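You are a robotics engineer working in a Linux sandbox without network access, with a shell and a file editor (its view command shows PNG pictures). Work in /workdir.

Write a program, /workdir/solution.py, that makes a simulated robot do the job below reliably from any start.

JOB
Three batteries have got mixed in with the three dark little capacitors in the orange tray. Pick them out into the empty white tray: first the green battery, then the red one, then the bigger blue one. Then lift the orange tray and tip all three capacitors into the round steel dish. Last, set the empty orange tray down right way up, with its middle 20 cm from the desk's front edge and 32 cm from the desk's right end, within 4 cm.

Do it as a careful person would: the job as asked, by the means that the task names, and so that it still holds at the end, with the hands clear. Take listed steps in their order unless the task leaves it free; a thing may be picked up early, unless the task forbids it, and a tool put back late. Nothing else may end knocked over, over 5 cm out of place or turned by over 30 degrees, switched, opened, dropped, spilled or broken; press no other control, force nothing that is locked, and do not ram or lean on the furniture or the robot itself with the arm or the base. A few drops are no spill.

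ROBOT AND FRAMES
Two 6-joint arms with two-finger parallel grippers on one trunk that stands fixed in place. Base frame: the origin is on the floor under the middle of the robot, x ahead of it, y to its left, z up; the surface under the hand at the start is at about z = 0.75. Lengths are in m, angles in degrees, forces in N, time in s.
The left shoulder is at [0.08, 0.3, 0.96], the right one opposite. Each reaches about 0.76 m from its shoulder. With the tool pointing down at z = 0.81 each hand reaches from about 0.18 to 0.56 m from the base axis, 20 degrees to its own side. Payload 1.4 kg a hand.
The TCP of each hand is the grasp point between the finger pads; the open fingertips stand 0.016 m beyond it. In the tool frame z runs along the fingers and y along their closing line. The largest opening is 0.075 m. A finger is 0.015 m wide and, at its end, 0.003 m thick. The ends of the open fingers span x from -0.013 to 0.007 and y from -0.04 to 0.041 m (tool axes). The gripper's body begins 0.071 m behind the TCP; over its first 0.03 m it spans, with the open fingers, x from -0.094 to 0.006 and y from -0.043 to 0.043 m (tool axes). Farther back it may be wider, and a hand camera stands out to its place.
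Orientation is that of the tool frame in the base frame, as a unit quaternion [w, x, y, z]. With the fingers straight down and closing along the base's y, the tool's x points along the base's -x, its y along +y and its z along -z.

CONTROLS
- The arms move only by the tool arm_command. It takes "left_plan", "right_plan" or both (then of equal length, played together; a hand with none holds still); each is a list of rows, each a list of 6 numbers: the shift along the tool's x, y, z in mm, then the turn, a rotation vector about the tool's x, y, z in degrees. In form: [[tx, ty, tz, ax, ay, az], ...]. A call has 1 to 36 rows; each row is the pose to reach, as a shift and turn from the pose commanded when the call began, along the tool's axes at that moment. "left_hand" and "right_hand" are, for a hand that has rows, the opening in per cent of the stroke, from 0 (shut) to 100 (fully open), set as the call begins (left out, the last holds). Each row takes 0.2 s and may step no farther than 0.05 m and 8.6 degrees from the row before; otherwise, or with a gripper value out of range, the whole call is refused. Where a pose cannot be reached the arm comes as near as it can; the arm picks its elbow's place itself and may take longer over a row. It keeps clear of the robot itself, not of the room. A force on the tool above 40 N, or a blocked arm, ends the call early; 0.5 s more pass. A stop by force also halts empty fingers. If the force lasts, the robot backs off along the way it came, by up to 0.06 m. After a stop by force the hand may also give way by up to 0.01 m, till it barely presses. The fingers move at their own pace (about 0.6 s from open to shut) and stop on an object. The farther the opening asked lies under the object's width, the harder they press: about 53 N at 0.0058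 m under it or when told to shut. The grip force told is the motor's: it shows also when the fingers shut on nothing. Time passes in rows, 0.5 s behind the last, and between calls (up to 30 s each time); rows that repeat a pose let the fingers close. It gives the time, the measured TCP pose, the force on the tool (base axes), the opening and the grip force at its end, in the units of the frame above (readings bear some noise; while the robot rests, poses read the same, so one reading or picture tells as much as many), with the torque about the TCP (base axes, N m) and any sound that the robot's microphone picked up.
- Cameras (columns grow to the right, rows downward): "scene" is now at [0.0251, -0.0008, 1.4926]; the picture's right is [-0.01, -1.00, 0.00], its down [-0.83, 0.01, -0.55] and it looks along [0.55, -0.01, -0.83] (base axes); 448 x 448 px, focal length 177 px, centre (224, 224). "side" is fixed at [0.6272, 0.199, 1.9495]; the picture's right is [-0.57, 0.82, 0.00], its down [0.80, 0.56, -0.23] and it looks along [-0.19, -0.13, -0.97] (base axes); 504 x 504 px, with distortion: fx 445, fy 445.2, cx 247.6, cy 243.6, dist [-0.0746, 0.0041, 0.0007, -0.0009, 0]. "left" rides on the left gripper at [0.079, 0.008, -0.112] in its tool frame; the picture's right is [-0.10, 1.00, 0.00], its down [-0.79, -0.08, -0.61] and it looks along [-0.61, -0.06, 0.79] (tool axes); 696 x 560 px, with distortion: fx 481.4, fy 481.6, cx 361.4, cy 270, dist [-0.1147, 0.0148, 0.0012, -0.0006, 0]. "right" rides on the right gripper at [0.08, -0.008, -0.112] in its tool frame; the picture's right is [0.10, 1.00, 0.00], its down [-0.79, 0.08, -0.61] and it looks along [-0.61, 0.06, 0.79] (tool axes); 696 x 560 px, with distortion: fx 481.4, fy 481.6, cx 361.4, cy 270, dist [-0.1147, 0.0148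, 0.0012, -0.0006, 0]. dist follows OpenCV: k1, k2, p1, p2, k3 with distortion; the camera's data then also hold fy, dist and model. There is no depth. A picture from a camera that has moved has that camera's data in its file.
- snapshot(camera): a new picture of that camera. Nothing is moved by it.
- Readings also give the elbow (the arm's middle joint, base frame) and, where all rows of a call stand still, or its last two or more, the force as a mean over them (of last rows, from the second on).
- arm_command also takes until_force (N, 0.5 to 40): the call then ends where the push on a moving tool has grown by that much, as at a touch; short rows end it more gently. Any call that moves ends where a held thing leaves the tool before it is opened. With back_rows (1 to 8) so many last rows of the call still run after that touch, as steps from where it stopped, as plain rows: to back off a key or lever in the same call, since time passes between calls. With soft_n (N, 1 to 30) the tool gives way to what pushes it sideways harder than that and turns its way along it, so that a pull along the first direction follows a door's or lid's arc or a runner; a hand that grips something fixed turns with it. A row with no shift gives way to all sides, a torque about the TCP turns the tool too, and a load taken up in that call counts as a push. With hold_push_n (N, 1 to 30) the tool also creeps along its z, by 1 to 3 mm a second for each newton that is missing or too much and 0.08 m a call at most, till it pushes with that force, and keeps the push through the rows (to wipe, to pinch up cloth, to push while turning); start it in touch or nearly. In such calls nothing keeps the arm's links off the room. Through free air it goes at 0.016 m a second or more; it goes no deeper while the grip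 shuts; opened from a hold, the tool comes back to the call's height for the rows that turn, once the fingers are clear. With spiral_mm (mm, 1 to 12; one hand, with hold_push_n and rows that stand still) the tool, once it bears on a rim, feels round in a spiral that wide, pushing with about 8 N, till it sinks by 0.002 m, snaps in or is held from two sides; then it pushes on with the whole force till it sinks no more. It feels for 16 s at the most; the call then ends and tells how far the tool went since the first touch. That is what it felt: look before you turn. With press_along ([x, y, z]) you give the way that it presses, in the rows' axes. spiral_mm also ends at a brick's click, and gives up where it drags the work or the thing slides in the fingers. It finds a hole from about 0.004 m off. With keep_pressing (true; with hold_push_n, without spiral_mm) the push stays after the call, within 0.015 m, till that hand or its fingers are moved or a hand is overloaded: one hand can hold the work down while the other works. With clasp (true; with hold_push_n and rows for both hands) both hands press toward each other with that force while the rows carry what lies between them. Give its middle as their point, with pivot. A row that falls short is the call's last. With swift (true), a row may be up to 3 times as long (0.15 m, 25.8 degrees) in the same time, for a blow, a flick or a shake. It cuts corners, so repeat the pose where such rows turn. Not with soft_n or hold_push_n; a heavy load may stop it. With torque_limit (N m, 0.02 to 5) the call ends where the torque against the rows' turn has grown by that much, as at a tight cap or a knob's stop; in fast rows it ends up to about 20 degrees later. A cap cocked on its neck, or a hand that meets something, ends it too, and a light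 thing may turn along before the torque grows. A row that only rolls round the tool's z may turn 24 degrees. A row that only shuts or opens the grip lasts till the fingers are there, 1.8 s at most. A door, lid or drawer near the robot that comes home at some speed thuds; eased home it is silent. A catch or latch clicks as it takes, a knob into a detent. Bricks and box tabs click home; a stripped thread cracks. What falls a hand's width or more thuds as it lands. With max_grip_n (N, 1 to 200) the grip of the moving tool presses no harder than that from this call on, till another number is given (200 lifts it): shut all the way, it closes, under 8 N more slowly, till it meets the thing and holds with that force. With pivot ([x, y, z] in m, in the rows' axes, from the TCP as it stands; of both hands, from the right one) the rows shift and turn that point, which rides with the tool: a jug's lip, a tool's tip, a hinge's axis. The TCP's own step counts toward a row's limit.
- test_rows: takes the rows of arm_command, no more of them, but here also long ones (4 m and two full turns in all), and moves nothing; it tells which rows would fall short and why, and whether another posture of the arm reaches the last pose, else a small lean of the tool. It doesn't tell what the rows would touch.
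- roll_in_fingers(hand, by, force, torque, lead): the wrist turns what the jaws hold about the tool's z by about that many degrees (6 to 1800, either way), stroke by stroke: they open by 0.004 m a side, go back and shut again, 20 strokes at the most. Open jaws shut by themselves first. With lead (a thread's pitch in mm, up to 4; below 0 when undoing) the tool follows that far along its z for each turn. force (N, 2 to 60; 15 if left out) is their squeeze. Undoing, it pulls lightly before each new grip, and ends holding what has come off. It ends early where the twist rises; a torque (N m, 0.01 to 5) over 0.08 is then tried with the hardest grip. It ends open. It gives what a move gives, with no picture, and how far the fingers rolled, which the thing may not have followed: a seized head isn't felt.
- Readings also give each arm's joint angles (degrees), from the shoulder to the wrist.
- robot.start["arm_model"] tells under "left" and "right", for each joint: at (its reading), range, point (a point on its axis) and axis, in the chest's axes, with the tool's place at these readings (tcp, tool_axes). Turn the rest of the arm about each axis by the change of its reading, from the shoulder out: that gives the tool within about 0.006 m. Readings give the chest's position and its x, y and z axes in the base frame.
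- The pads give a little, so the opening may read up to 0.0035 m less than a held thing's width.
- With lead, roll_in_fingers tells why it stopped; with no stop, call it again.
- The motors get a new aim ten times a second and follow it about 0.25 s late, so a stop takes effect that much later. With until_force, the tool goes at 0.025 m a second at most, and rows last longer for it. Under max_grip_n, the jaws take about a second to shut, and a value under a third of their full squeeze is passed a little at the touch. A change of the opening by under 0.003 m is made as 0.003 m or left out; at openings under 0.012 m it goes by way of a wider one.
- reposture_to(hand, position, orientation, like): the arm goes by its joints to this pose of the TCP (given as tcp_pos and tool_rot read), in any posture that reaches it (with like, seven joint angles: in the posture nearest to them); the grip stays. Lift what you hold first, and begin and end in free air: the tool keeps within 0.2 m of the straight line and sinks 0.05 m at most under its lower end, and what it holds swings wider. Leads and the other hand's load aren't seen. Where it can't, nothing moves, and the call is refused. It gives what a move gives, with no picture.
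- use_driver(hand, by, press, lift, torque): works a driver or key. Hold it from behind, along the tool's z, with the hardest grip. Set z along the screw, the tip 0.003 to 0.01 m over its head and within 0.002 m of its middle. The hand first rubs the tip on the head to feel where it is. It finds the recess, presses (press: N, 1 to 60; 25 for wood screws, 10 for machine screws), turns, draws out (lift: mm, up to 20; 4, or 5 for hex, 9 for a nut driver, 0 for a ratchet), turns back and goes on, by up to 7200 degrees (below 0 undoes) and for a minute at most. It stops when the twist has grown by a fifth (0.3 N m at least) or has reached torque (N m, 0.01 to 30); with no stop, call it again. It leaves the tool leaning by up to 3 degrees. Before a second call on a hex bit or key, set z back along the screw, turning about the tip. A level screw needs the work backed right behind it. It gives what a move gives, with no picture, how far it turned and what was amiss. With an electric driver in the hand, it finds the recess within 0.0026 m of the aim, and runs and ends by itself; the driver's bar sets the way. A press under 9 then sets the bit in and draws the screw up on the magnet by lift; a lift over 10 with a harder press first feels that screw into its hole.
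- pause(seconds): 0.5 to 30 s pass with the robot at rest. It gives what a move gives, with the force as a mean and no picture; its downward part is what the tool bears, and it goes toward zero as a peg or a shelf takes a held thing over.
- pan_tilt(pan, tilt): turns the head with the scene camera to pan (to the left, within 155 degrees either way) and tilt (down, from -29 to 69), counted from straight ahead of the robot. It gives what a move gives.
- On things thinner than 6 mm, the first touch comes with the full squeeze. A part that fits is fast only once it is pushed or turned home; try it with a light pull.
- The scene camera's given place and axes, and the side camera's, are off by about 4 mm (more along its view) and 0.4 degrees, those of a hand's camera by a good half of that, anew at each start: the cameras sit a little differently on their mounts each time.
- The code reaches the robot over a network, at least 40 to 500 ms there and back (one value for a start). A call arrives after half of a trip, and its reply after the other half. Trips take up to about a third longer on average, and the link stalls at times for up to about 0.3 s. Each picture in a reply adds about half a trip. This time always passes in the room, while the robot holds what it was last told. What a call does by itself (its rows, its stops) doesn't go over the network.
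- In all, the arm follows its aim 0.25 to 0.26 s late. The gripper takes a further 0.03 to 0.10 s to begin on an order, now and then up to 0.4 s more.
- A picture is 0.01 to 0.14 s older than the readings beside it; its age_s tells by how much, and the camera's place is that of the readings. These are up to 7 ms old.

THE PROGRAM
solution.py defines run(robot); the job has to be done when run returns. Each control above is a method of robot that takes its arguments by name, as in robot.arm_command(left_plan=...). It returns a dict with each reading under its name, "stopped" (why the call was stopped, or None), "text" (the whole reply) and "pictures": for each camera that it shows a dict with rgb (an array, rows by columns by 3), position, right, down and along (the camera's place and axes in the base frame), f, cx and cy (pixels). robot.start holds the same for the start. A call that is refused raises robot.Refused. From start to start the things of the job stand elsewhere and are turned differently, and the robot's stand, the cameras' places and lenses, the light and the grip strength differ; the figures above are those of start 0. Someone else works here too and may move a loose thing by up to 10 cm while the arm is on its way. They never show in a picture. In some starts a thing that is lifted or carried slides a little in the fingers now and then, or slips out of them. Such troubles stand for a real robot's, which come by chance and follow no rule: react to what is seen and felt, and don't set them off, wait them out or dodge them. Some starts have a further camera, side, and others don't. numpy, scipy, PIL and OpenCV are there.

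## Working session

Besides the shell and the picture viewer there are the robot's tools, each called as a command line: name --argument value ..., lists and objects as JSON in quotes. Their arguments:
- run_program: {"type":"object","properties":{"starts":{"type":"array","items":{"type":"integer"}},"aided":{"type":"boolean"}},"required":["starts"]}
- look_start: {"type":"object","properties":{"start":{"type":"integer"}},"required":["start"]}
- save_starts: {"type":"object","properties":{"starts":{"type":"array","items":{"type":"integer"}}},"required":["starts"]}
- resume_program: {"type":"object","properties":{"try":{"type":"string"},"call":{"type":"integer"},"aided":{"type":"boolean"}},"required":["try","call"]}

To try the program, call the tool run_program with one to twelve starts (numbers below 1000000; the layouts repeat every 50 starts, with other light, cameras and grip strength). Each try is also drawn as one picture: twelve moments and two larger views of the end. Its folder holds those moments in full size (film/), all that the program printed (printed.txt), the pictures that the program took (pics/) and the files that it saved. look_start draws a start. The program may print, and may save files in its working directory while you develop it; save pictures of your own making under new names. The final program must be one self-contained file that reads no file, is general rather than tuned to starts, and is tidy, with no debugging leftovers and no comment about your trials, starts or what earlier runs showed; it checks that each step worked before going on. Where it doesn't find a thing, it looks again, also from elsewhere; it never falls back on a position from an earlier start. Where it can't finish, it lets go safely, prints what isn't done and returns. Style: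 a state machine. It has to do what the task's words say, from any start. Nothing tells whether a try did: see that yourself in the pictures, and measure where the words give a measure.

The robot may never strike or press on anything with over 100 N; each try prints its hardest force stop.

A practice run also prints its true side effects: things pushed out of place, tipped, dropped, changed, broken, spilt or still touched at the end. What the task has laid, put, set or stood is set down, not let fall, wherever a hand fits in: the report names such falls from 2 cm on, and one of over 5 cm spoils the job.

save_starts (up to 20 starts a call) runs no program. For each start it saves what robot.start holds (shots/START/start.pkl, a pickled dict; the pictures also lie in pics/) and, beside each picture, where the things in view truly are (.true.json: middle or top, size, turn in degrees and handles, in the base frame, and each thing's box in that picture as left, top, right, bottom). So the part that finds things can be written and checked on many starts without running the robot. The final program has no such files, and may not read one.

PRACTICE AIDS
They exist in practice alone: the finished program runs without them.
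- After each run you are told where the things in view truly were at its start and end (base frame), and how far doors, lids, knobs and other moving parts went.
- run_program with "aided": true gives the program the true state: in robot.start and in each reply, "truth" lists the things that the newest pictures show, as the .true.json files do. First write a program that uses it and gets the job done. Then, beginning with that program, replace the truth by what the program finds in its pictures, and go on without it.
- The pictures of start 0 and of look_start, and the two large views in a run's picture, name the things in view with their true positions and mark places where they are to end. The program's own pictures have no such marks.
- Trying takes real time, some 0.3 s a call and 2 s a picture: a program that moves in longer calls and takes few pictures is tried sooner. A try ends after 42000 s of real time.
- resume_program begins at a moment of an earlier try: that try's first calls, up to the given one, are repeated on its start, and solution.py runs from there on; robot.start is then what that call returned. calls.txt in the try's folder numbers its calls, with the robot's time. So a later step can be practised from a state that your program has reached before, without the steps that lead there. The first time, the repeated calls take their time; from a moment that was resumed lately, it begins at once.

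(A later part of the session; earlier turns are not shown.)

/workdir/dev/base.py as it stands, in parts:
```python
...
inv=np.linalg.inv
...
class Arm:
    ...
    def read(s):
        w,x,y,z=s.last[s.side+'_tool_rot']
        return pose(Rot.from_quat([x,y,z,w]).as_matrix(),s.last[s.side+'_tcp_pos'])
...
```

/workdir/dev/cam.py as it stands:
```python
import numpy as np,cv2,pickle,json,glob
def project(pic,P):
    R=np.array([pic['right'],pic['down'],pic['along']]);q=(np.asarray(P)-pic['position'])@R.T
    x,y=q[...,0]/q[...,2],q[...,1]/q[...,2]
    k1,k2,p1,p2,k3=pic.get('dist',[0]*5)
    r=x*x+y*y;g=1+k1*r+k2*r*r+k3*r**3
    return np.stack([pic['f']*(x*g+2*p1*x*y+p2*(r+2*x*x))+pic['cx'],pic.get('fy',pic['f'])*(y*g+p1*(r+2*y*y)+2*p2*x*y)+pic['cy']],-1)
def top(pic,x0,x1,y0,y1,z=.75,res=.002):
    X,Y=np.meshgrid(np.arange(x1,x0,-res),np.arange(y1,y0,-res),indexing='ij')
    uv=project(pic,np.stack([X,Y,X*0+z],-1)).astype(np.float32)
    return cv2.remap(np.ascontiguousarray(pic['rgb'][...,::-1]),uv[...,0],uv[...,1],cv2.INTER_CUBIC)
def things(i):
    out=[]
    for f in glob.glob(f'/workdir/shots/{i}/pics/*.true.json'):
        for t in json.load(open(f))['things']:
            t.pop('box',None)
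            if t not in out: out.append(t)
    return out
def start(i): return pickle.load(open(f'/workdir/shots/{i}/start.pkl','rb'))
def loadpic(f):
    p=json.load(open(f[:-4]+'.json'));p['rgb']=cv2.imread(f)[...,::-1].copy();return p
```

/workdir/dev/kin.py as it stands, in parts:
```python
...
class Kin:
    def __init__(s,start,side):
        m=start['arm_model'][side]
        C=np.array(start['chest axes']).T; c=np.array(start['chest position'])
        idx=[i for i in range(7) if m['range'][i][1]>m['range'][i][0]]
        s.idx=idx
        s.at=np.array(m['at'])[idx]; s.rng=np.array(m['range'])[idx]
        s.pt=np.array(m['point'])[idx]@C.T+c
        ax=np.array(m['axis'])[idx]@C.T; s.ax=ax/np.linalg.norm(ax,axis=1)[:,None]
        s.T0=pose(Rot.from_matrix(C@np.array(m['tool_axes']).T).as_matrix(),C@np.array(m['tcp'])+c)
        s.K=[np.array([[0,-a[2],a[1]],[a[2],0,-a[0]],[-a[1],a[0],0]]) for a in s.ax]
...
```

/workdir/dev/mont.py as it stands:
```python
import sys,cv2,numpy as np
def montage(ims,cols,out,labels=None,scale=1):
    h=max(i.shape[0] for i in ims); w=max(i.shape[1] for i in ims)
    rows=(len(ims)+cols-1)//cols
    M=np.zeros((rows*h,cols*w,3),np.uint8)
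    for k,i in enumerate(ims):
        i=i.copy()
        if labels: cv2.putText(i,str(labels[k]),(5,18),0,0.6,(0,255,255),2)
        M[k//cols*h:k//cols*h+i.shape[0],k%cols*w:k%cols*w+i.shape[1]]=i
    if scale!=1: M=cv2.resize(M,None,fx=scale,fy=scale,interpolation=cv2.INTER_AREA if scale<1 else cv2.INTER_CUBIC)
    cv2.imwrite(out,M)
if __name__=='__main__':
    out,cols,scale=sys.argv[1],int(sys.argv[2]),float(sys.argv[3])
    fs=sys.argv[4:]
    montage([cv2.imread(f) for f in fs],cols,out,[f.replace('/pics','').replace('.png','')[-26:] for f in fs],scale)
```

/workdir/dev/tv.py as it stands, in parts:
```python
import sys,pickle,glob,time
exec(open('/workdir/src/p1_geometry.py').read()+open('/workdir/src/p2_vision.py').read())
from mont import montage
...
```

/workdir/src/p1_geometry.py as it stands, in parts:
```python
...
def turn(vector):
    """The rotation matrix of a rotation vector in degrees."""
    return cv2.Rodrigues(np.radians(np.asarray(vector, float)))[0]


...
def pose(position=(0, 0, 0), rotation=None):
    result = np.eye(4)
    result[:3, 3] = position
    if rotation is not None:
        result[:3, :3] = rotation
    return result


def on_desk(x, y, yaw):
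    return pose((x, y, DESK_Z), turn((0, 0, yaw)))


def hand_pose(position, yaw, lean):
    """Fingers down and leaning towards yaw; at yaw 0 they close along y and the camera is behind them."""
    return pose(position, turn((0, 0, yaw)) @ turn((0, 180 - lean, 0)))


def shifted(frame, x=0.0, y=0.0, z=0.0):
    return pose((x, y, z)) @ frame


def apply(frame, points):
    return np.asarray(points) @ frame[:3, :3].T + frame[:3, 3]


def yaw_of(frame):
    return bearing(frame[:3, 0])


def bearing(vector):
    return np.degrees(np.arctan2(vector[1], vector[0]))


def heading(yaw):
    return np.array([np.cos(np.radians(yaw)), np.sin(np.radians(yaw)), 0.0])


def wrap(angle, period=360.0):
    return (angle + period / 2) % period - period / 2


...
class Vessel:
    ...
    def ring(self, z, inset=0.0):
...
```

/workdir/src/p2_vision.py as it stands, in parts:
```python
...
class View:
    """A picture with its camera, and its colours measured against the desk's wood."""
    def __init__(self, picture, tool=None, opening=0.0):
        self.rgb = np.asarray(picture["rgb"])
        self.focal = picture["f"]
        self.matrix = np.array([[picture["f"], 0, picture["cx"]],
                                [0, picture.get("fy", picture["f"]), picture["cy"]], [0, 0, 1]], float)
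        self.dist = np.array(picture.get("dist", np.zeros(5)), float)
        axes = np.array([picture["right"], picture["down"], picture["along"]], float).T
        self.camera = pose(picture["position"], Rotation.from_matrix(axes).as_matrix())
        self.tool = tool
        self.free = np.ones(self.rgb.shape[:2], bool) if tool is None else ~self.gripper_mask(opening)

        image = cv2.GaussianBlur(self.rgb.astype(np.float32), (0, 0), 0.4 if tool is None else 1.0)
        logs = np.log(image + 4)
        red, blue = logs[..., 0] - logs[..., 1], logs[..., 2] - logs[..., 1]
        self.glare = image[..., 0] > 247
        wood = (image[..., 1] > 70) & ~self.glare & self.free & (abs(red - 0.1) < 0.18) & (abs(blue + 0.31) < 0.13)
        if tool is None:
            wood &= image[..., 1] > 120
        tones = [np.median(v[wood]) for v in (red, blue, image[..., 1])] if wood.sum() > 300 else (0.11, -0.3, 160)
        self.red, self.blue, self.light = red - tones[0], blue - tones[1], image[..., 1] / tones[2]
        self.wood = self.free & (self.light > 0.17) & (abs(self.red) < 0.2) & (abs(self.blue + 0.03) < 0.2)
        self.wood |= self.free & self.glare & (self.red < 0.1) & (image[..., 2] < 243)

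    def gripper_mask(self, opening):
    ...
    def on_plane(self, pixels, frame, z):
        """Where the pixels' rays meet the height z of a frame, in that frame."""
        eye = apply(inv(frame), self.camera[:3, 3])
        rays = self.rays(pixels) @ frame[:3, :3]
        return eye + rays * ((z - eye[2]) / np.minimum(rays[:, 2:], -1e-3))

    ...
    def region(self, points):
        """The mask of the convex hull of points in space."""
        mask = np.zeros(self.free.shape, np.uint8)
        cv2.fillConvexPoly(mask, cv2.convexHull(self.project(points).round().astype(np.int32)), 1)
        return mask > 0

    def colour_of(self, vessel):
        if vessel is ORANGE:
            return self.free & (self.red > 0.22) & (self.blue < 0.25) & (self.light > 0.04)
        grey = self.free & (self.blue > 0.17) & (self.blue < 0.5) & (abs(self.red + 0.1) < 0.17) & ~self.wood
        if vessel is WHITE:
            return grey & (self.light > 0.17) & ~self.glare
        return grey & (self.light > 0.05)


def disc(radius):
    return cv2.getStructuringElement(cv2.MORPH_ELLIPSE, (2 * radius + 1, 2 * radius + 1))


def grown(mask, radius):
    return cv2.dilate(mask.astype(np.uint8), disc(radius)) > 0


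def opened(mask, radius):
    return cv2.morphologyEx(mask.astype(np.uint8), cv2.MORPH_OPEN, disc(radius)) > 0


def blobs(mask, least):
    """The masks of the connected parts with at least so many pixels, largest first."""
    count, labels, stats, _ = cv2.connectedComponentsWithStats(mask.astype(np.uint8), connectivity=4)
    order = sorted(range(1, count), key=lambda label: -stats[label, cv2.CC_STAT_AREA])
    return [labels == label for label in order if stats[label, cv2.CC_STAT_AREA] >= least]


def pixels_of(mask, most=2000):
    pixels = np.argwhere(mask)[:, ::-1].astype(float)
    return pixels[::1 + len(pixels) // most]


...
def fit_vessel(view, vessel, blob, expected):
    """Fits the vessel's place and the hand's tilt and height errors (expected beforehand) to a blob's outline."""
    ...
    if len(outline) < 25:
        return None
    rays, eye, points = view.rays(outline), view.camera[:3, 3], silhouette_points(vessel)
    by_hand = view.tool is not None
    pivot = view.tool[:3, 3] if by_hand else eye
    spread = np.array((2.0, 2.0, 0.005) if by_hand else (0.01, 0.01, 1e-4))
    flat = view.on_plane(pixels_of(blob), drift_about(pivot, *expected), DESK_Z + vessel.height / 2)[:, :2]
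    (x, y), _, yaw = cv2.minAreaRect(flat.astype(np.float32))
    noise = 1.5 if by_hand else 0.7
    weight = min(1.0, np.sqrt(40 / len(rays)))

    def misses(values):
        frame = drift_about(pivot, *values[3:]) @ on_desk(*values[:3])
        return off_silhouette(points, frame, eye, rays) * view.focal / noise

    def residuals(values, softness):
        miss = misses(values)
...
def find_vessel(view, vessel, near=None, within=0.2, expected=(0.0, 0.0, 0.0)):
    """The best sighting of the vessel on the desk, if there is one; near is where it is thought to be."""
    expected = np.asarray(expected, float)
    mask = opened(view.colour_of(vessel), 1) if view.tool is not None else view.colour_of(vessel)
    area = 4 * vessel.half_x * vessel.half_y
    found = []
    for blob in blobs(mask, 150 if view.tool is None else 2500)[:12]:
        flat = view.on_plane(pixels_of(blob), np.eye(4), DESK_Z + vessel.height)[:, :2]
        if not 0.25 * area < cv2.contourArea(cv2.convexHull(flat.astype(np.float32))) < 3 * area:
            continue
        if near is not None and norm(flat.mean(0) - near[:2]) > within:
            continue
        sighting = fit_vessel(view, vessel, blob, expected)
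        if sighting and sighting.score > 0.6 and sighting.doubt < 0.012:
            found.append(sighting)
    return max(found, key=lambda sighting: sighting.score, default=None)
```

View /workdir/dev/m1.png

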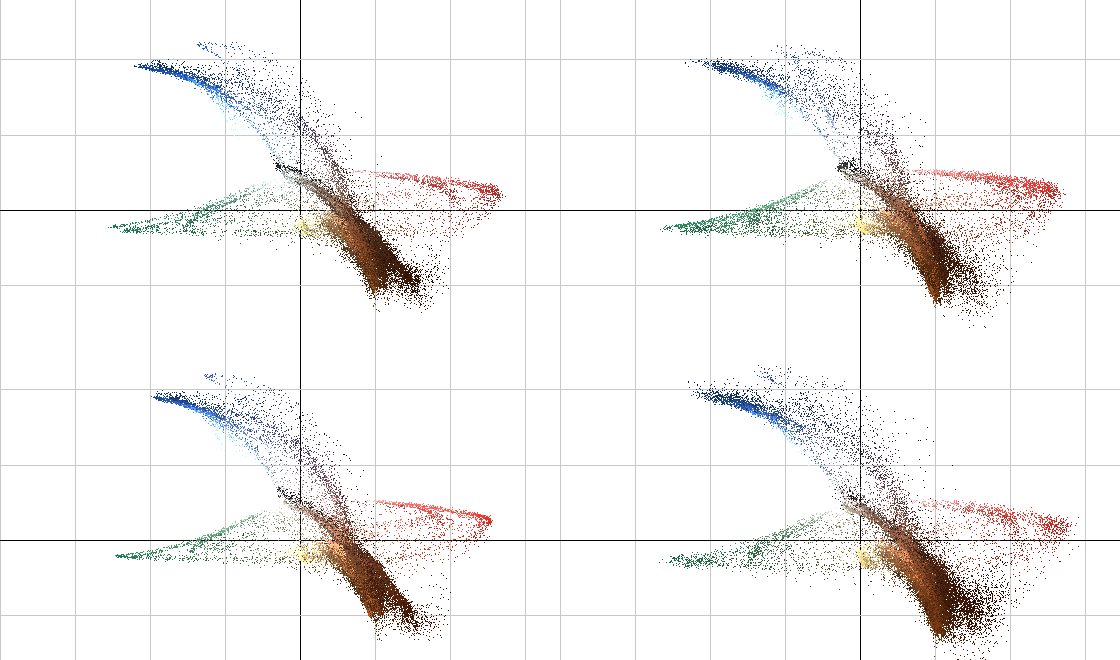

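```bash
cd /workdir/src && cat > p3_things.py <<'E'


# ---------------------------------------------------------------- finding the small things and the desk

def battery_colour(view, battery):
    if battery.name == "green":
        mask = (view.red < -0.3) & (view.blue < 0.25)
    elif battery.name == "red":
        mask = (view.red > 0.45) & (view.red + view.blue > 0.68) & (abs(view.blue - 0.1) < 0.3)
    else:
        mask = (view.blue > 0.55) & (view.red < 0.1)
    return opened(mask & (view.light > 0.05), 1)


def spot_shape(points):
    """The middle, bearing, length and width of flat points."""
    hull = cv2.convexHull((points[:, :2] * 1000).astype(np.float32))
    moments = cv2.moments(hull)
    if moments["m00"] < 1:
        return points[0, :2], 0.0, 0.0, 0.0
    yaw = np.degrees(np.arctan2(2 * moments["mu11"], moments["mu20"] - moments["mu02"])) / 2
    length, width = np.ptp(points[:, :2] @ turn((0, 0, yaw))[:2, :2], axis=0)
    return np.array((moments["m10"], moments["m01"])) / moments["m00"] / 1000, yaw, length, width


def find_battery(view, battery, drift, room):
    """The level frame under the lying battery, with x along it, or None."""
    mask = cv2.morphologyEx((battery_colour(view, battery) & view.free).astype(np.uint8), cv2.MORPH_CLOSE, disc(3))
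    found = []
    for blob in blobs(mask, 80)[:8]:
        pixels, floor = pixels_of(blob), DESK_Z
        for _ in range(2):
            middle, yaw, length, width = spot_shape(view.on_plane(pixels, drift, floor + battery.diameter / 2))
            floor = room.floor_at(middle)
        fits = 0.024 < length < 0.06 and 0.5 < width / battery.diameter < 2.2 and length > 1.35 * width
        if fits and room.in_work_area(middle):
            found.append((abs(length - battery.sleeve), pose((*middle, floor), turn((0, 0, yaw)))))
    return min(found, key=lambda entry: entry[0])[1] if found else None


MAP_X, MAP_Y, MAP_CELL = 0.1, -0.9, 0.004
MAP_POINTS = np.stack(np.meshgrid(MAP_X + MAP_CELL * np.arange(280), MAP_Y + MAP_CELL * np.arange(450), DESK_Z,
                                  indexing="ij"), -1)[:, :, 0]


def from_above(view, image):
    """An image of the view, spread out over the map of the desk's plane."""
    pixels = view.project(MAP_POINTS).astype(np.float32)
    return cv2.remap(image.astype(np.float32), pixels[..., 0], pixels[..., 1], cv2.INTER_LINEAR)


def straightest_line(along, across, slopes):
    """The slope and offset of the line that most of the points lie on, and how many do."""
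    def support(slope):
        offsets = across - slope * along
        close = abs(offsets[:, None] - offsets) < 0.005
        best = close[close.sum(1).argmax()]
        return best.sum(), -offsets[best].std(), slope, offsets[best].mean()
    count, _, slope, offset = max(support(slope) for slope in slopes)
    return slope, offset, count


def find_desk(view):
    """The frame at the desk's front right corner: x goes inward, y along the front edge. Or None."""
    bright = (from_above(view, view.light) > 0.6) & (from_above(view, view.wood | view.glare) > 0.5)
    tops = blobs(opened(bright, 1), 10000)
    if not tops:
        return None
    top = tops[0]
    columns = np.flatnonzero(top.sum(0) > 20)[15:200]
    front = MAP_X + MAP_CELL * (top[:, columns].argmax(0) - 0.5)
    slope, offset, on_front = straightest_line(MAP_Y + MAP_CELL * columns, front, np.arange(-0.4, 0.4, 0.005))
    frame = on_desk(offset, 0, -np.degrees(np.arctan(slope)))
    rows = np.flatnonzero(top.sum(1) > 20)[5:130]
    ends = apply(inv(frame), MAP_POINTS[rows, top[rows].argmax(1)])
    ends = ends[ends[:, 1] < np.percentile(ends[:, 1], 10) + 0.015]
    if on_front < 50 or len(ends) < 30:
        return None
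    return frame @ pose((0, np.median(ends[:, 1]) - MAP_CELL / 2, 0))


class Room:
    """What is known of the desk and of what stands on it."""
    WORK_DEPTH = 0.31
    CLUTTER_HEIGHT = 0.03

    def __init__(self, view, desk):
        self.desk = desk
        self.places = {}
        behind = apply(inv(desk), MAP_POINTS)[..., 0] > 0.24
        taken = behind & (from_above(view, view.wood | view.glare) < 0.5)
        for vessel in (ORANGE, WHITE, DISH):
            sighting = find_vessel(view, vessel)
            if sighting and self.in_work_area(sighting.level[:2, 3]):
                self.places[vessel] = sighting.level
                shape = view.region(apply(sighting.level, np.vstack([vessel.ring(0), vessel.ring(vessel.height)])))
                taken &= from_above(view, grown(shape, 3)) < 0.5
        dark = opened(behind & (from_above(view, view.light) < 0.25), 10)
        dark &= apply(inv(desk), MAP_POINTS)[..., 1] > 0.1
        self.to_clutter = ndimage.distance_transform_edt(~opened(taken, 1)) * MAP_CELL
        self.to_tall = ndimage.distance_transform_edt(~dark) * MAP_CELL if dark.any() else np.ones(dark.shape)

    @property
    def goal(self):
        return self.desk @ pose((GOAL_FROM_FRONT, GOAL_FROM_RIGHT, 0))

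    def in_work_area(self, place):
        depth, along, _ = apply(inv(self.desk), (place[0], place[1], DESK_Z))
        return 0 < depth < self.WORK_DEPTH and 0.1 < along < 1.25

    def holder_of(self, place):
        """The vessel that a place lies in, or None."""
        for vessel, frame in self.places.items():
            if vessel.gap(apply(inv(frame), (place[0], place[1], DESK_Z))) < 0:
                return vessel
        return None

    def floor_at(self, place):
        return DESK_Z + (TRAY_FLOOR if self.holder_of(place) else 0.0)

    def clearance(self, points, ignore=(), desk=True):
        """The distance of points from the desk and the things on it."""
        height = points[..., 2] - DESK_Z
        cells = np.moveaxis((points[..., :2] - (MAP_X, MAP_Y)) / MAP_CELL, -1, 0)

        def beside_and_over(beside, over):
            return np.hypot(np.maximum(beside, 0), np.maximum(over, 0)) + np.minimum(np.maximum(beside, over), 0)

        gaps = [ndimage.map_coordinates(self.to_tall, cells, order=0, mode="nearest"),
                beside_and_over(ndimage.map_coordinates(self.to_clutter, cells, order=0, mode="nearest"),
                                height - self.CLUTTER_HEIGHT)]
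        if desk:
            gaps.append(beside_and_over(-apply(inv(self.desk), points)[..., 0], height))
        gaps += [beside_and_over(vessel.gap(apply(inv(frame), points)), height - vessel.height)
                 for vessel, frame in self.places.items() if vessel not in ignore]
        return np.min(gaps, axis=0)
E
cat > p4_kin.py <<'E'


# ---------------------------------------------------------------- the arms

HAND_BALLS = np.array(  # x, y, z and radius in the tool frame: camera, gripper body and wrist
    [(0.082, 0, -0.115, 0.022), (0.04, 0, -0.125, 0.012)]
    + [(x, y, -0.081, 0.010) for x in (-0.086, -0.044, -0.002) for y in (-0.04, 0, 0.04)]
    + [(-0.044, 0, -0.12, 0.045), (-0.044, 0, -0.17, 0.04), (-0.1, 0, -0.167, 0.035), (-0.044, 0, -0.24, 0.045)])
TIP_BALLS = np.array([(0, y, z, r) for y in (-0.018, 0.018) for z, r in ((0.008, 0.008), (-0.03, 0.02))])


class Linkage:
    """An arm's kinematics. Its joints: swing, shoulder, elbow, wrist pitch, wrist yaw, roll."""

    def __init__(self, start, side):
        model = start["arm_model"][side]
        points = np.array(model["point"]) @ np.array(start["chest axes"]) + start["chest position"]
        tcp = np.array(model["tcp"]) @ np.array(start["chest axes"]) + start["chest position"]
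        tool = np.array(model["tool_axes"]) @ np.array(start["chest axes"])
        self.foot = np.array((*points[0, :2], points[1, 2]))
        self.shoulder_offset = norm(points[1] - self.foot)
        self.upper, self.fore = norm(points[3] - points[1]), norm(points[4] - points[3])
        cross = points[6] + tool[2] * ((points[5] - points[6]) @ tool[2])
        self.wrist = norm(cross - points[4])
        self.cross = tool @ (cross - tcp)
        bend = np.arccos((points[3] - points[1]) @ (points[4] - points[3]) / self.upper / self.fore)
        self.elbow_zero = model["at"][3] - np.degrees(bend)
        ranges = np.array(model["range"], float)
        self.limits = np.array([(-100, 100), ranges[1], (self.elbow_zero + 15, ranges[3, 1]), ranges[4],
                                ranges[5] - ranges[5].mean(), ranges[6]])

    def joints(self, tools):
        """The joint angles for tool poses; out of reach, the elbow's falls under its limit."""
        x, z = tools[..., :3, 0], tools[..., :3, 2]
        cross = tools[..., :3, 3] + tools[..., :3, :3] @ self.cross - self.foot
        swing = np.arctan2(cross[..., 1], cross[..., 0])
        sideways = np.stack([-np.sin(swing), np.cos(swing), 0 * swing], -1)
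        outward = z[..., 0] * np.cos(swing) + z[..., 1] * np.sin(swing)
        pitch = np.arctan2(-outward, -z[..., 2]) + np.pi
        link = np.stack([np.sin(pitch) * np.cos(swing), np.sin(pitch) * np.sin(swing), np.cos(pitch)], -1)
        unrolled = np.cross(sideways, link)
        roll = np.arctan2((x * np.cross(z, unrolled)).sum(-1), (x * unrolled).sum(-1))
        out = norm(cross[..., :2], axis=-1) - self.shoulder_offset - self.wrist * np.sin(pitch)
        up = cross[..., 2] - self.wrist * np.cos(pitch)
        cosine = (out ** 2 + up ** 2 - self.upper ** 2 - self.fore ** 2) / (2 * self.upper * self.fore)
        bend = np.arccos(np.clip(cosine, -1, 1)) - np.maximum(cosine - 1, 0)
        shoulder = np.arctan2(out, up) - np.arctan2(self.fore * np.sin(bend), self.upper + self.fore * np.cos(bend))
        yaw = np.arcsin(np.clip((z * sideways).sum(-1), -1, 1))
        angles = np.degrees(np.stack([swing, shoulder, bend, pitch - shoulder - bend, yaw, roll], -1))
        return angles + (0, 0, self.elbow_zero, -self.elbow_zero, 0, 0)

    def tool(self, joints):
        swing, shoulder, elbow, pitch, yaw, roll = joints
        frame = pose(self.foot, turn((0, 0, swing))) @ pose((self.shoulder_offset, 0, 0))
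        for angle, length in ((shoulder, self.upper), (elbow - self.elbow_zero, self.fore),
                              (pitch + self.elbow_zero, self.wrist)):
            frame = frame @ pose(rotation=turn((0, angle, 0))) @ pose((0, 0, length))
        return frame @ pose(rotation=turn((-yaw, 0, 0)) @ turn((0, 0, roll))) @ pose(-self.cross)

    def margin(self, tools):
        """How many degrees the tightest joint has left."""
        joints = self.joints(tools)
        return np.minimum(joints - self.limits[:, 0], self.limits[:, 1] - joints).min(-1)


def balls_at(tools, balls):
    return np.swapaxes(tools[..., :3, :3] @ balls[:, :3].T + tools[..., :3, 3:], -1, -2)


def room_for(room, tools, balls=HAND_BALLS, **options):
    """The clearance of the balls at each tool pose."""
    return (room.clearance(balls_at(tools, balls), **options) - balls[:, 3]).min(-1)


def ease(linkage, room, tools):
    """How comfortable tool poses are: 1 is ample for both joints and clearance, under 0 is impossible."""
    return np.minimum(linkage.margin(tools) / 12, room_for(room, tools) / 0.02)


def grip_pose(point, yaw, lean):
    """The hand with its fingertips standing on a point."""
    tool = hand_pose((0, 0, 0), yaw, lean)
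    lowest = apply(tool, ((0.006, 0, 0.016), (-0.010, 0, 0.016)))[:, 2].min()
    middle = apply(tool, (-0.002, 0, 0.012))
    return shifted(tool, point[0] - middle[0], point[1] - middle[1], point[2] - lowest)
E
cd ../dev; cat > lib.py <<'E'
import sys,pickle,glob,time
exec(''.join(open(f).read() for f in sorted(glob.glob('/workdir/src/p*.py'))))
from mont import montage
from fing import tool
from cam import things,start,loadpic
np.set_printoptions(precision=1,suppress=True,linewidth=200)
NM={ORANGE:'capacitor tray',WHITE:'battery tray',DISH:'steel parts dish'}
def true_place(st,ves):
    t=[t for t in things(st) if t['name']==NM[ves]][0]
    return on_desk(*t['centre'][:2],t['yaw']+90*(ves is ORANGE))
def draw(v,sg=()):
    im=v.rgb[...,::-1].copy()
    for ves,fr in sg:
        for z in (0,ves.height): cv2.polylines(im,[(v.project(apply(fr,ves.ring(z)))*16).astype(np.int32)],True,(0,255,0),1,cv2.LINE_AA,4)
    return im
E
cat > t_scene.py <<'E'
from lib import *
E=[];P={v:[] for v in NM};ims=[]
for st in range(60):
    s=start(st);v=View(s['pictures']['scene']);d=find_desk(v);o=true_place(st,ORANGE)
    if d is None: print(st,'no desk');d=shifted(o,-.17,-.7)
    else: E.append([*(d[:2,3]+d[:2,:2]@(.2,.32)-o[:2,3]-(.03,-.38))*1e3,yaw_of(d)])
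    room=Room(v,d)
    for ves in NM:
        if ves in room.places:
            e=(room.places[ves]-true_place(st,ves))[:2,3]*1e3
            if norm(e)>30: print(st,ves.name,e)
            else:P[ves].append(e)
        elif ves is not WHITE: print(st,'missing',ves.name)
    if st in(0,2,6,7):
        im=np.dstack([from_above(v,v.rgb[...,k]) for k in (2,1,0)]).astype(np.uint8)
        im[room.to_clutter==0]//=2;im[room.to_clutter==0,1]+=100;im[room.to_tall==0]=(0,0,200);ims.append(im[::-1,::-1])
E=np.array(E);print('goal err',E.mean(0),E.std(0),abs(E).max(0))
for ves in P: print(ves.name,len(P[ves]),np.mean(P[ves],0),np.std(P[ves],0))
montage(ims,2,'m1.png',scale=1.2)
s=start(0);L=Linkage(s,'left');T=tool(s,'left');print(L.joints(T),s['left_joint angles'],abs(L.tool(L.joints(T))-T).max(),L.cross*1e3,L.wrist)
for tag,cam,r in pickle.load(open(f'../runs/005_start5/log.pkl','rb'))[6:9]:
    T=tool(r['read'],cam);print(L.joints(T),r['read'][cam+'_joint angles'],abs(L.tool(L.joints(T))-T).max())
E
python3 t_scene.py
```

```text
0 no desk
0 white tray [ -24.1 -388.9]
6 missing steel dish
7 missing steel dish
8 white tray [ -41.4 -407.6]
10 missing steel dish
11 missing steel dish
13 no desk
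14 missing steel dish
16 missing steel dish
17 missing steel dish
18 white tray [  26.3 -424.4]
21 no desk
21 white tray [  43.5 -417.9]
22 no desk
23 missing steel dish
26 white tray [ -26.3 -406.3]
27 white tray [-132.8  265.2]
31 missing steel dish
33 no desk
38 no desk
38 missing steel dish
40 no desk
43 missing steel dish
49 no desk
49 missing steel dish
50 no desk
50 missing steel dish
51 missing steel dish
55 missing steel dish
56 white tray [ 113.8 -411.4]
58 no desk
58 missing steel dish
goal err [ 4.  -1.6 -0.3] [5.  9.  0.3] [14.  38.9  1.1]
orange tray 60 [3.8 3. ] [5.6 4.5]
white tray 7 [ 5.1 -2.2] [5.8 9.9]
steel dish 44 [1.1 1.8] [4.9 4. ]
[ 0.5 26.6 93.4 59.8 -0.5  0.2] [-0.5, 26.6, 0.0, 93.3, 59.9, 89.5, -0.3] 4.570996359198887e-16 [ -44.    -0.  -166.3] 0.07400429553779397
[-53.4  36.7  75.5  50.5  10.9 -31.7] [53.4, 36.7, 0.0, 75.5, 50.5, 101.0, 31.7] 3.3306690738754696e-16
[-16.9  37.8  83.8  55.3 -19.4 -96.6] [16.9, 37.8, 0.0, 83.9, 55.1, 70.6, 96.7] 3.3306690738754696e-16
[ -12.6   42.5   93.    39.   -24.2 -100.8] [12.6, 42.4, 0.0, 93.2, 38.9, 65.8, 100.9] 4.0245584642661925e-16
```

```bash
cd /workdir/dev; python3 - <<'E'
from lib import *
ims=[]
for st in (6,7,10,11,14,16,17,23):
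    v=View(start(st)['pictures']['scene']);c=v.project(true_place(st,DISH)[:3,3]).astype(int)
    sl=np.s_[c[1]-30:c[1]+26,c[0]-28:c[0]+28]
    m=np.dstack([v.colour_of(DISH),v.wood,v.glare])*255
    ims+=[cv2.resize(x[sl].astype(np.uint8),None,fx=3,fy=3,interpolation=0) for x in (v.rgb[...,::-1],m)]
montage(ims[::2]+ims[1::2],8,'m1.png')
E
```

```text
(no output)
```

View /workdir/dev/m1.png

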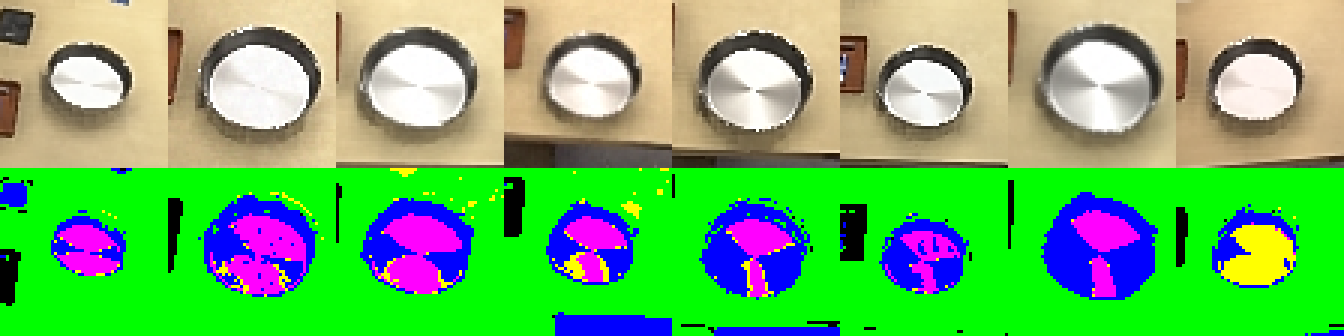

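```bash
cd /workdir/src && python3 - <<'E'
s=open('p2_vision.py').read()
s=s.replace("        self.wood |= self.free & self.glare & (self.red < 0.1) & (image[..., 2] < 243)\n","")
s=s.replace("        return grey & (self.light > 0.05)\n","""        if self.tool is None:
            grey |= (self.light < 0.5) & (self.red < 0.1)
        return grey & (self.light > 0.05)
""")
s=s.replace("""        sighting = fit_vessel(view, vessel, blob, expected)
""","""        dim, bright = np.percentile(view.light[blob], (15, 85))
        if view.tool is None and vessel is not ORANGE and (bright > 1.8 * dim) != (vessel is DISH):
            continue
        sighting = fit_vessel(view, vessel, blob, expected)
""")
s=s.replace("noise = 1.5 if by_hand else 0.7","noise = 1.5 if by_hand else 0.9")
s=s.replace("mask = opened(view.colour_of(vessel), 1) if view.tool is not None else view.colour_of(vessel)","mask = opened(view.colour_of(vessel), 1)")
open('p2_vision.py','w').write(s)
E
cd ../dev; python3 t_scene.py | head -30
```

```text
0 no desk
13 no desk
21 no desk
22 no desk
27 white tray [-135.1  264.4]
33 no desk
38 no desk
40 no desk
46 white tray [-159.5  191.3]
46 missing steel dish
49 no desk
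50 no desk
58 no desk
goal err [ 4.  -1.6 -0.3] [5.  9.  0.3] [14.  38.9  1.1]
orange tray 60 [3.9 3. ] [5.7 4.5]
white tray 7 [ 3.9 -1.2] [ 9.5 11.2]
steel dish 59 [0.8 2.3] [5.1 4.3]
[ 0.5 26.6 93.4 59.8 -0.5  0.2] [-0.5, 26.6, 0.0, 93.3, 59.9, 89.5, -0.3] 4.570996359198887e-16 [ -44.    -0.  -166.3] 0.07400429553779397
[-53.4  36.7  75.5  50.5  10.9 -31.7] [53.4, 36.7, 0.0, 75.5, 50.5, 101.0, 31.7] 3.3306690738754696e-16
[-16.9  37.8  83.8  55.3 -19.4 -96.6] [16.9, 37.8, 0.0, 83.9, 55.1, 70.6, 96.7] 3.3306690738754696e-16
[ -12.6   42.5   93.    39.   -24.2 -100.8] [12.6, 42.4, 0.0, 93.2, 38.9, 65.8, 100.9] 4.0245584642661925e-16
```

```bash
cd /workdir/src && cat > p5_plan.py <<'E'


# ---------------------------------------------------------------- planning with the tray

TRAY_BALLS = np.array([(x, y, z, 0.0) for x in np.linspace(-1, 1, 5) * ORANGE.half_x
                       for y in np.linspace(-1, 1, 7) * ORANGE.half_y for z in (0, ORANGE.height)])
POUR_ANGLES = np.arange(0, 131, 10.0)
POUR_YAWS = np.arange(0, 360, 7.5)


def wall_grips(leans, shares=(-0.45, 0.0, 0.45)):
    """Poses in the tray's frame in which the fingers pinch one of its walls."""
    grips = []
    for yaw, side, share, lean in itertools.product((0, 90, 180, 270), (1, -1), shares, leans):
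        along, across = (ORANGE.half_x, ORANGE.half_y)[::1 if yaw % 180 == 0 else -1]
        point = heading(yaw) * share * along + heading(yaw + 90) * side * (across - TRAY_WALL / 2)
        grips.append(grip_pose((*point[:2], TRAY_FLOOR), yaw, lean))
    return np.array(grips)


def tipped_trays(dish, corner, slant):
    """Tray poses by angle and yaw that pour over a corner, slant degrees away from over the short wall."""
    lip = np.array((corner[0] * (ORANGE.half_x - 0.005), corner[1] * (ORANGE.half_y - 0.005), ORANGE.height))
    way = np.array((corner[0] * np.sin(np.radians(slant)), corner[1] * np.cos(np.radians(slant)), 0))
    upright = turn((0, 0, -bearing(way)))
    toward_middle = np.clip(-(upright @ lip)[1], -0.02, 0.02)
    trays = []
    for angle in POUR_ANGLES:
        rotation = turn((0, angle, 0)) @ upright
        lowest = (TRAY_BALLS[:, :3] @ rotation.T)[:, 2].min() - (rotation @ lip)[2]
        gap = np.interp(angle, (60, 100), (0.022, 0.008))
        place = (np.interp(angle, (60, 120), (-0.005, -0.02)), -toward_middle, DISH.height + gap - lowest)
        trays.append(pose(place - rotation @ lip, rotation))
    return np.array([on_desk(*dish[:2], yaw) for yaw in POUR_YAWS])[None] @ np.array(trays)[:, None]


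def plan_pour(linkage, room, grip, corner, slant):
    """The easiest way to tip the tray, as its worth and the tray's poses from level to the steepest."""
    trays = tipped_trays(room.places[DISH][:2, 3], corner, slant)
    tools = trays @ grip
    comfort = np.minimum(ease(linkage, room, tools), room_for(room, trays, TRAY_BALLS, ignore=(DISH,)) / 0.015)
    cost = np.exp(-3 * np.clip(comfort, -3, 2))
    joints = linkage.joints(tools)
    total, steps = cost[0], []
    for row in range(1, len(cost)):
        travel = abs(joints[row][:, None] - joints[row - 1][None]).max(-1)
        swerve = abs(wrap(POUR_YAWS[:, None] - POUR_YAWS))
        options = total + (travel / 40) ** 4 + swerve * 0.01 + 1e6 * (swerve > 16)
        steps.append(options.argmin(1))
        total = options.min(1) + cost[row]
    columns = [total.argmin()]
    for step in reversed(steps):
        columns.insert(0, step[columns[0]])
    rows = np.arange(len(cost))
    return comfort[rows, columns], trays[rows, columns]
E
cd ../dev; cat > t_pour.py <<'E'
from lib import *
def true_room(st):
    s=start(st);v=View(s['pictures']['scene']);o=true_place(st,ORANGE)
    room=Room(v,shifted(o,-.17,-.7));room.places={k:true_place(st,k) for k in NM}
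    u=apply(inv(room.desk),MAP_POINTS)
    room.to_tall=ndimage.distance_transform_edt(~((u[...,0]>.28)&(u[...,1]>.88)&(u[...,1]<1.16)))*MAP_CELL
    room.to_clutter=ndimage.distance_transform_edt(~(u[...,0]>.31))*MAP_CELL
    return room
if __name__=='__main__':
  L=Linkage(start(0),'left')
  for st in map(int,sys.argv[1:]):
    room=true_room(st);o=room.places.pop(ORANGE)
    G=wall_grips((-30,-25,-20,-10,0,20,30));e=np.minimum(ease(L,room,o@G),L.margin(shifted(o,z=.06)@G)/12)
    res=[];t=time.time()
    for g,ee in zip(G[e>.2],e[e>.2]):
        for c in itertools.product((1,-1),(1,-1)):
            for sl in (20,45,70):
                cf,tr=plan_pour(L,room,g,c,sl)
                res.append((min(cf[:-1].min(),ee),ee,cf,g,c,sl,tr))
    res.sort(key=lambda r:-r[0]);print(st,(e>.2).sum(),'%.0fs'%(time.time()-t),o[:2,3]*100,room.places[DISH][:2,3]*100)
    for r in res[:3]: print('  ','%.1f'%r[1],r[2],r[3][:3,3]*1e3,'z',r[3][:3,2]*10,r[4],r[5],L.joints(r[6][-2]@r[3]).round())
E
python3 t_pour.py 0 6 46 8 1
```

```text
0 73 15s [52. 20.] [46.8  2.8]
   1.2 [ 1.8  1.9  1.8  1.6  1.3  0.9  1.   2.8  3.8  3.6  3.3  3.2  0.9 -1.9] [-53.5  40.3  22.9] z [-0.  -5.  -8.7] (1, -1) 20 [-10.  32. 133. -78. -55.  15.]
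   1.3 [ 1.9  1.7  1.5  1.3  1.   0.6  1.6  3.4  3.8  3.6  3.3  3.   0.6 -1.8] [-53.5   4.3  22.9] z [-0.  -5.  -8.7] (1, -1) 20 [-12.  40. 128. -81. -53.  15.]
   0.9 [ 1.8  1.7  1.5  1.3  1.1  0.6  1.6  3.4  3.8  3.6  3.3  3.   0.6 -1.8] [53.5  4.3 22.9] z [-0.  -5.  -8.7] (-1, -1) 20 [-55.  40. 128. -81.  53. -15.]
6 33 6s [57. 10.] [64.7 -9.5]
   1.2 [-1.4 -0.9 -0.1  0.8  1.4  1.9  2.2  2.6  2.8  2.4  1.6  0.6 -0.5 -1.8] [-53.5  40.3  22.9] z [-0.  -5.  -8.7] (-1, -1) 70 [-29.  79.  86. -92.  14. -54.]
   1.2 [-1.5 -1.4 -1.3 -1.3 -1.6 -1.6 -0.   1.9  2.8  2.4  2.2  2.4  1.1 -0.3] [-53.5  40.3  22.9] z [-0.  -5.  -8.7] (-1, -1) 45 [-44.  68.  85. -74.  52. -29.]
   1.6 [-1.8 -1.7 -1.  -0.1  1.2  2.2  2.5  2.8  2.8  2.4  1.4  0.3 -1.  -1.9] [-53.5  38.2  22.5] z [-0.  -3.4 -9.4] (-1, -1) 70 [-36.  87.  76. -99.  35. -45.]
46 84 14s [47. 15.] [36.3 -4. ]
   2.0 [ 1.3  1.6  1.8  1.9  1.7  1.9  2.9  4.   3.8  3.6  3.3  2.9  0.5 -2.5] [-53.5  40.3  22.9] z [-0.  -5.  -8.7] (1, -1) 20 [-22.  28. 141. -82. -58.  15.]
   1.4 [ 2.   2.   1.8  2.   1.7  2.6  4.1  4.   3.8  3.6  3.3  2.2  0.5 -2.3] [-53.5 -31.7  22.9] z [-0.  -5.  -8.7] (1, -1) 20 [-24.  50. 118. -82. -71.  13.]
   0.8 [ 1.1  1.5  1.7  1.8  1.7  1.8  2.9  4.   3.8  3.5  3.2  2.8  0.5 -2.5] [53.5 40.3 22.9] z [-0.  -5.  -8.7] (-1, -1) 20 [-74.  28. 142. -82.  57. -15.]
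8 48 11s [57. 20.] [49.2  0.8]
   1.2 [ 1.4  1.9  2.3  2.1  2.4  3.1  4.1  4.   3.8  3.6  3.3  2.8  0.9 -1.3] [-53.5  40.3  22.9] z [-0.  -5.  -8.7] (-1, -1) 20 [-10.  44. 121. -77. -52. -19.]
   1.3 [ 1.9  2.3  2.   2.1  2.7  3.5  4.3  4.   3.8  3.6  3.1  2.1  0.6 -1.3] [-53.5   4.3  22.9] z [-0.  -5.  -8.7] (-1, -1) 20 [-13.  50. 118. -80. -49. -19.]
   0.7 [ 1.   1.8  2.3  2.5  3.1  4.   4.3  4.   3.6  2.6  2.   1.4  0.4 -1.2] [-53.5  31.7  22.9] z [ 0.   5.  -8.7] (-1, 1) 20 [-52.  57. 114. -83.  47.  19.]
1 73 19s [47. 10.] [ 41. -10.]
   1.6 [ 1.2  1.7  2.1  2.   2.2  3.   3.8  4.   3.8  3.6  3.3  2.9  1.1 -1.1] [-53.5  40.3  22.9] z [-0.  -5.  -8.7] (-1, -1) 20 [-25.  45. 118. -75. -52. -19.]
   0.9 [ 1.6  2.1  1.8  1.9  2.4  3.2  3.6  3.6  3.5  3.3  3.1  2.4  0.8 -1.1] [53.5  4.3 22.9] z [-0.  -5.  -8.7] (1, -1) 20 [-69.  51. 115. -79.  49.  19.]
   0.8 [ 1.2  1.7  2.1  2.   2.2  3.   3.5  3.5  3.4  3.2  2.9  2.6  1.1 -1.1] [53.5 40.3 22.9] z [-0.  -5.  -8.7] (1, -1) 20 [-72.  45. 118. -75.  52.  19.]
```

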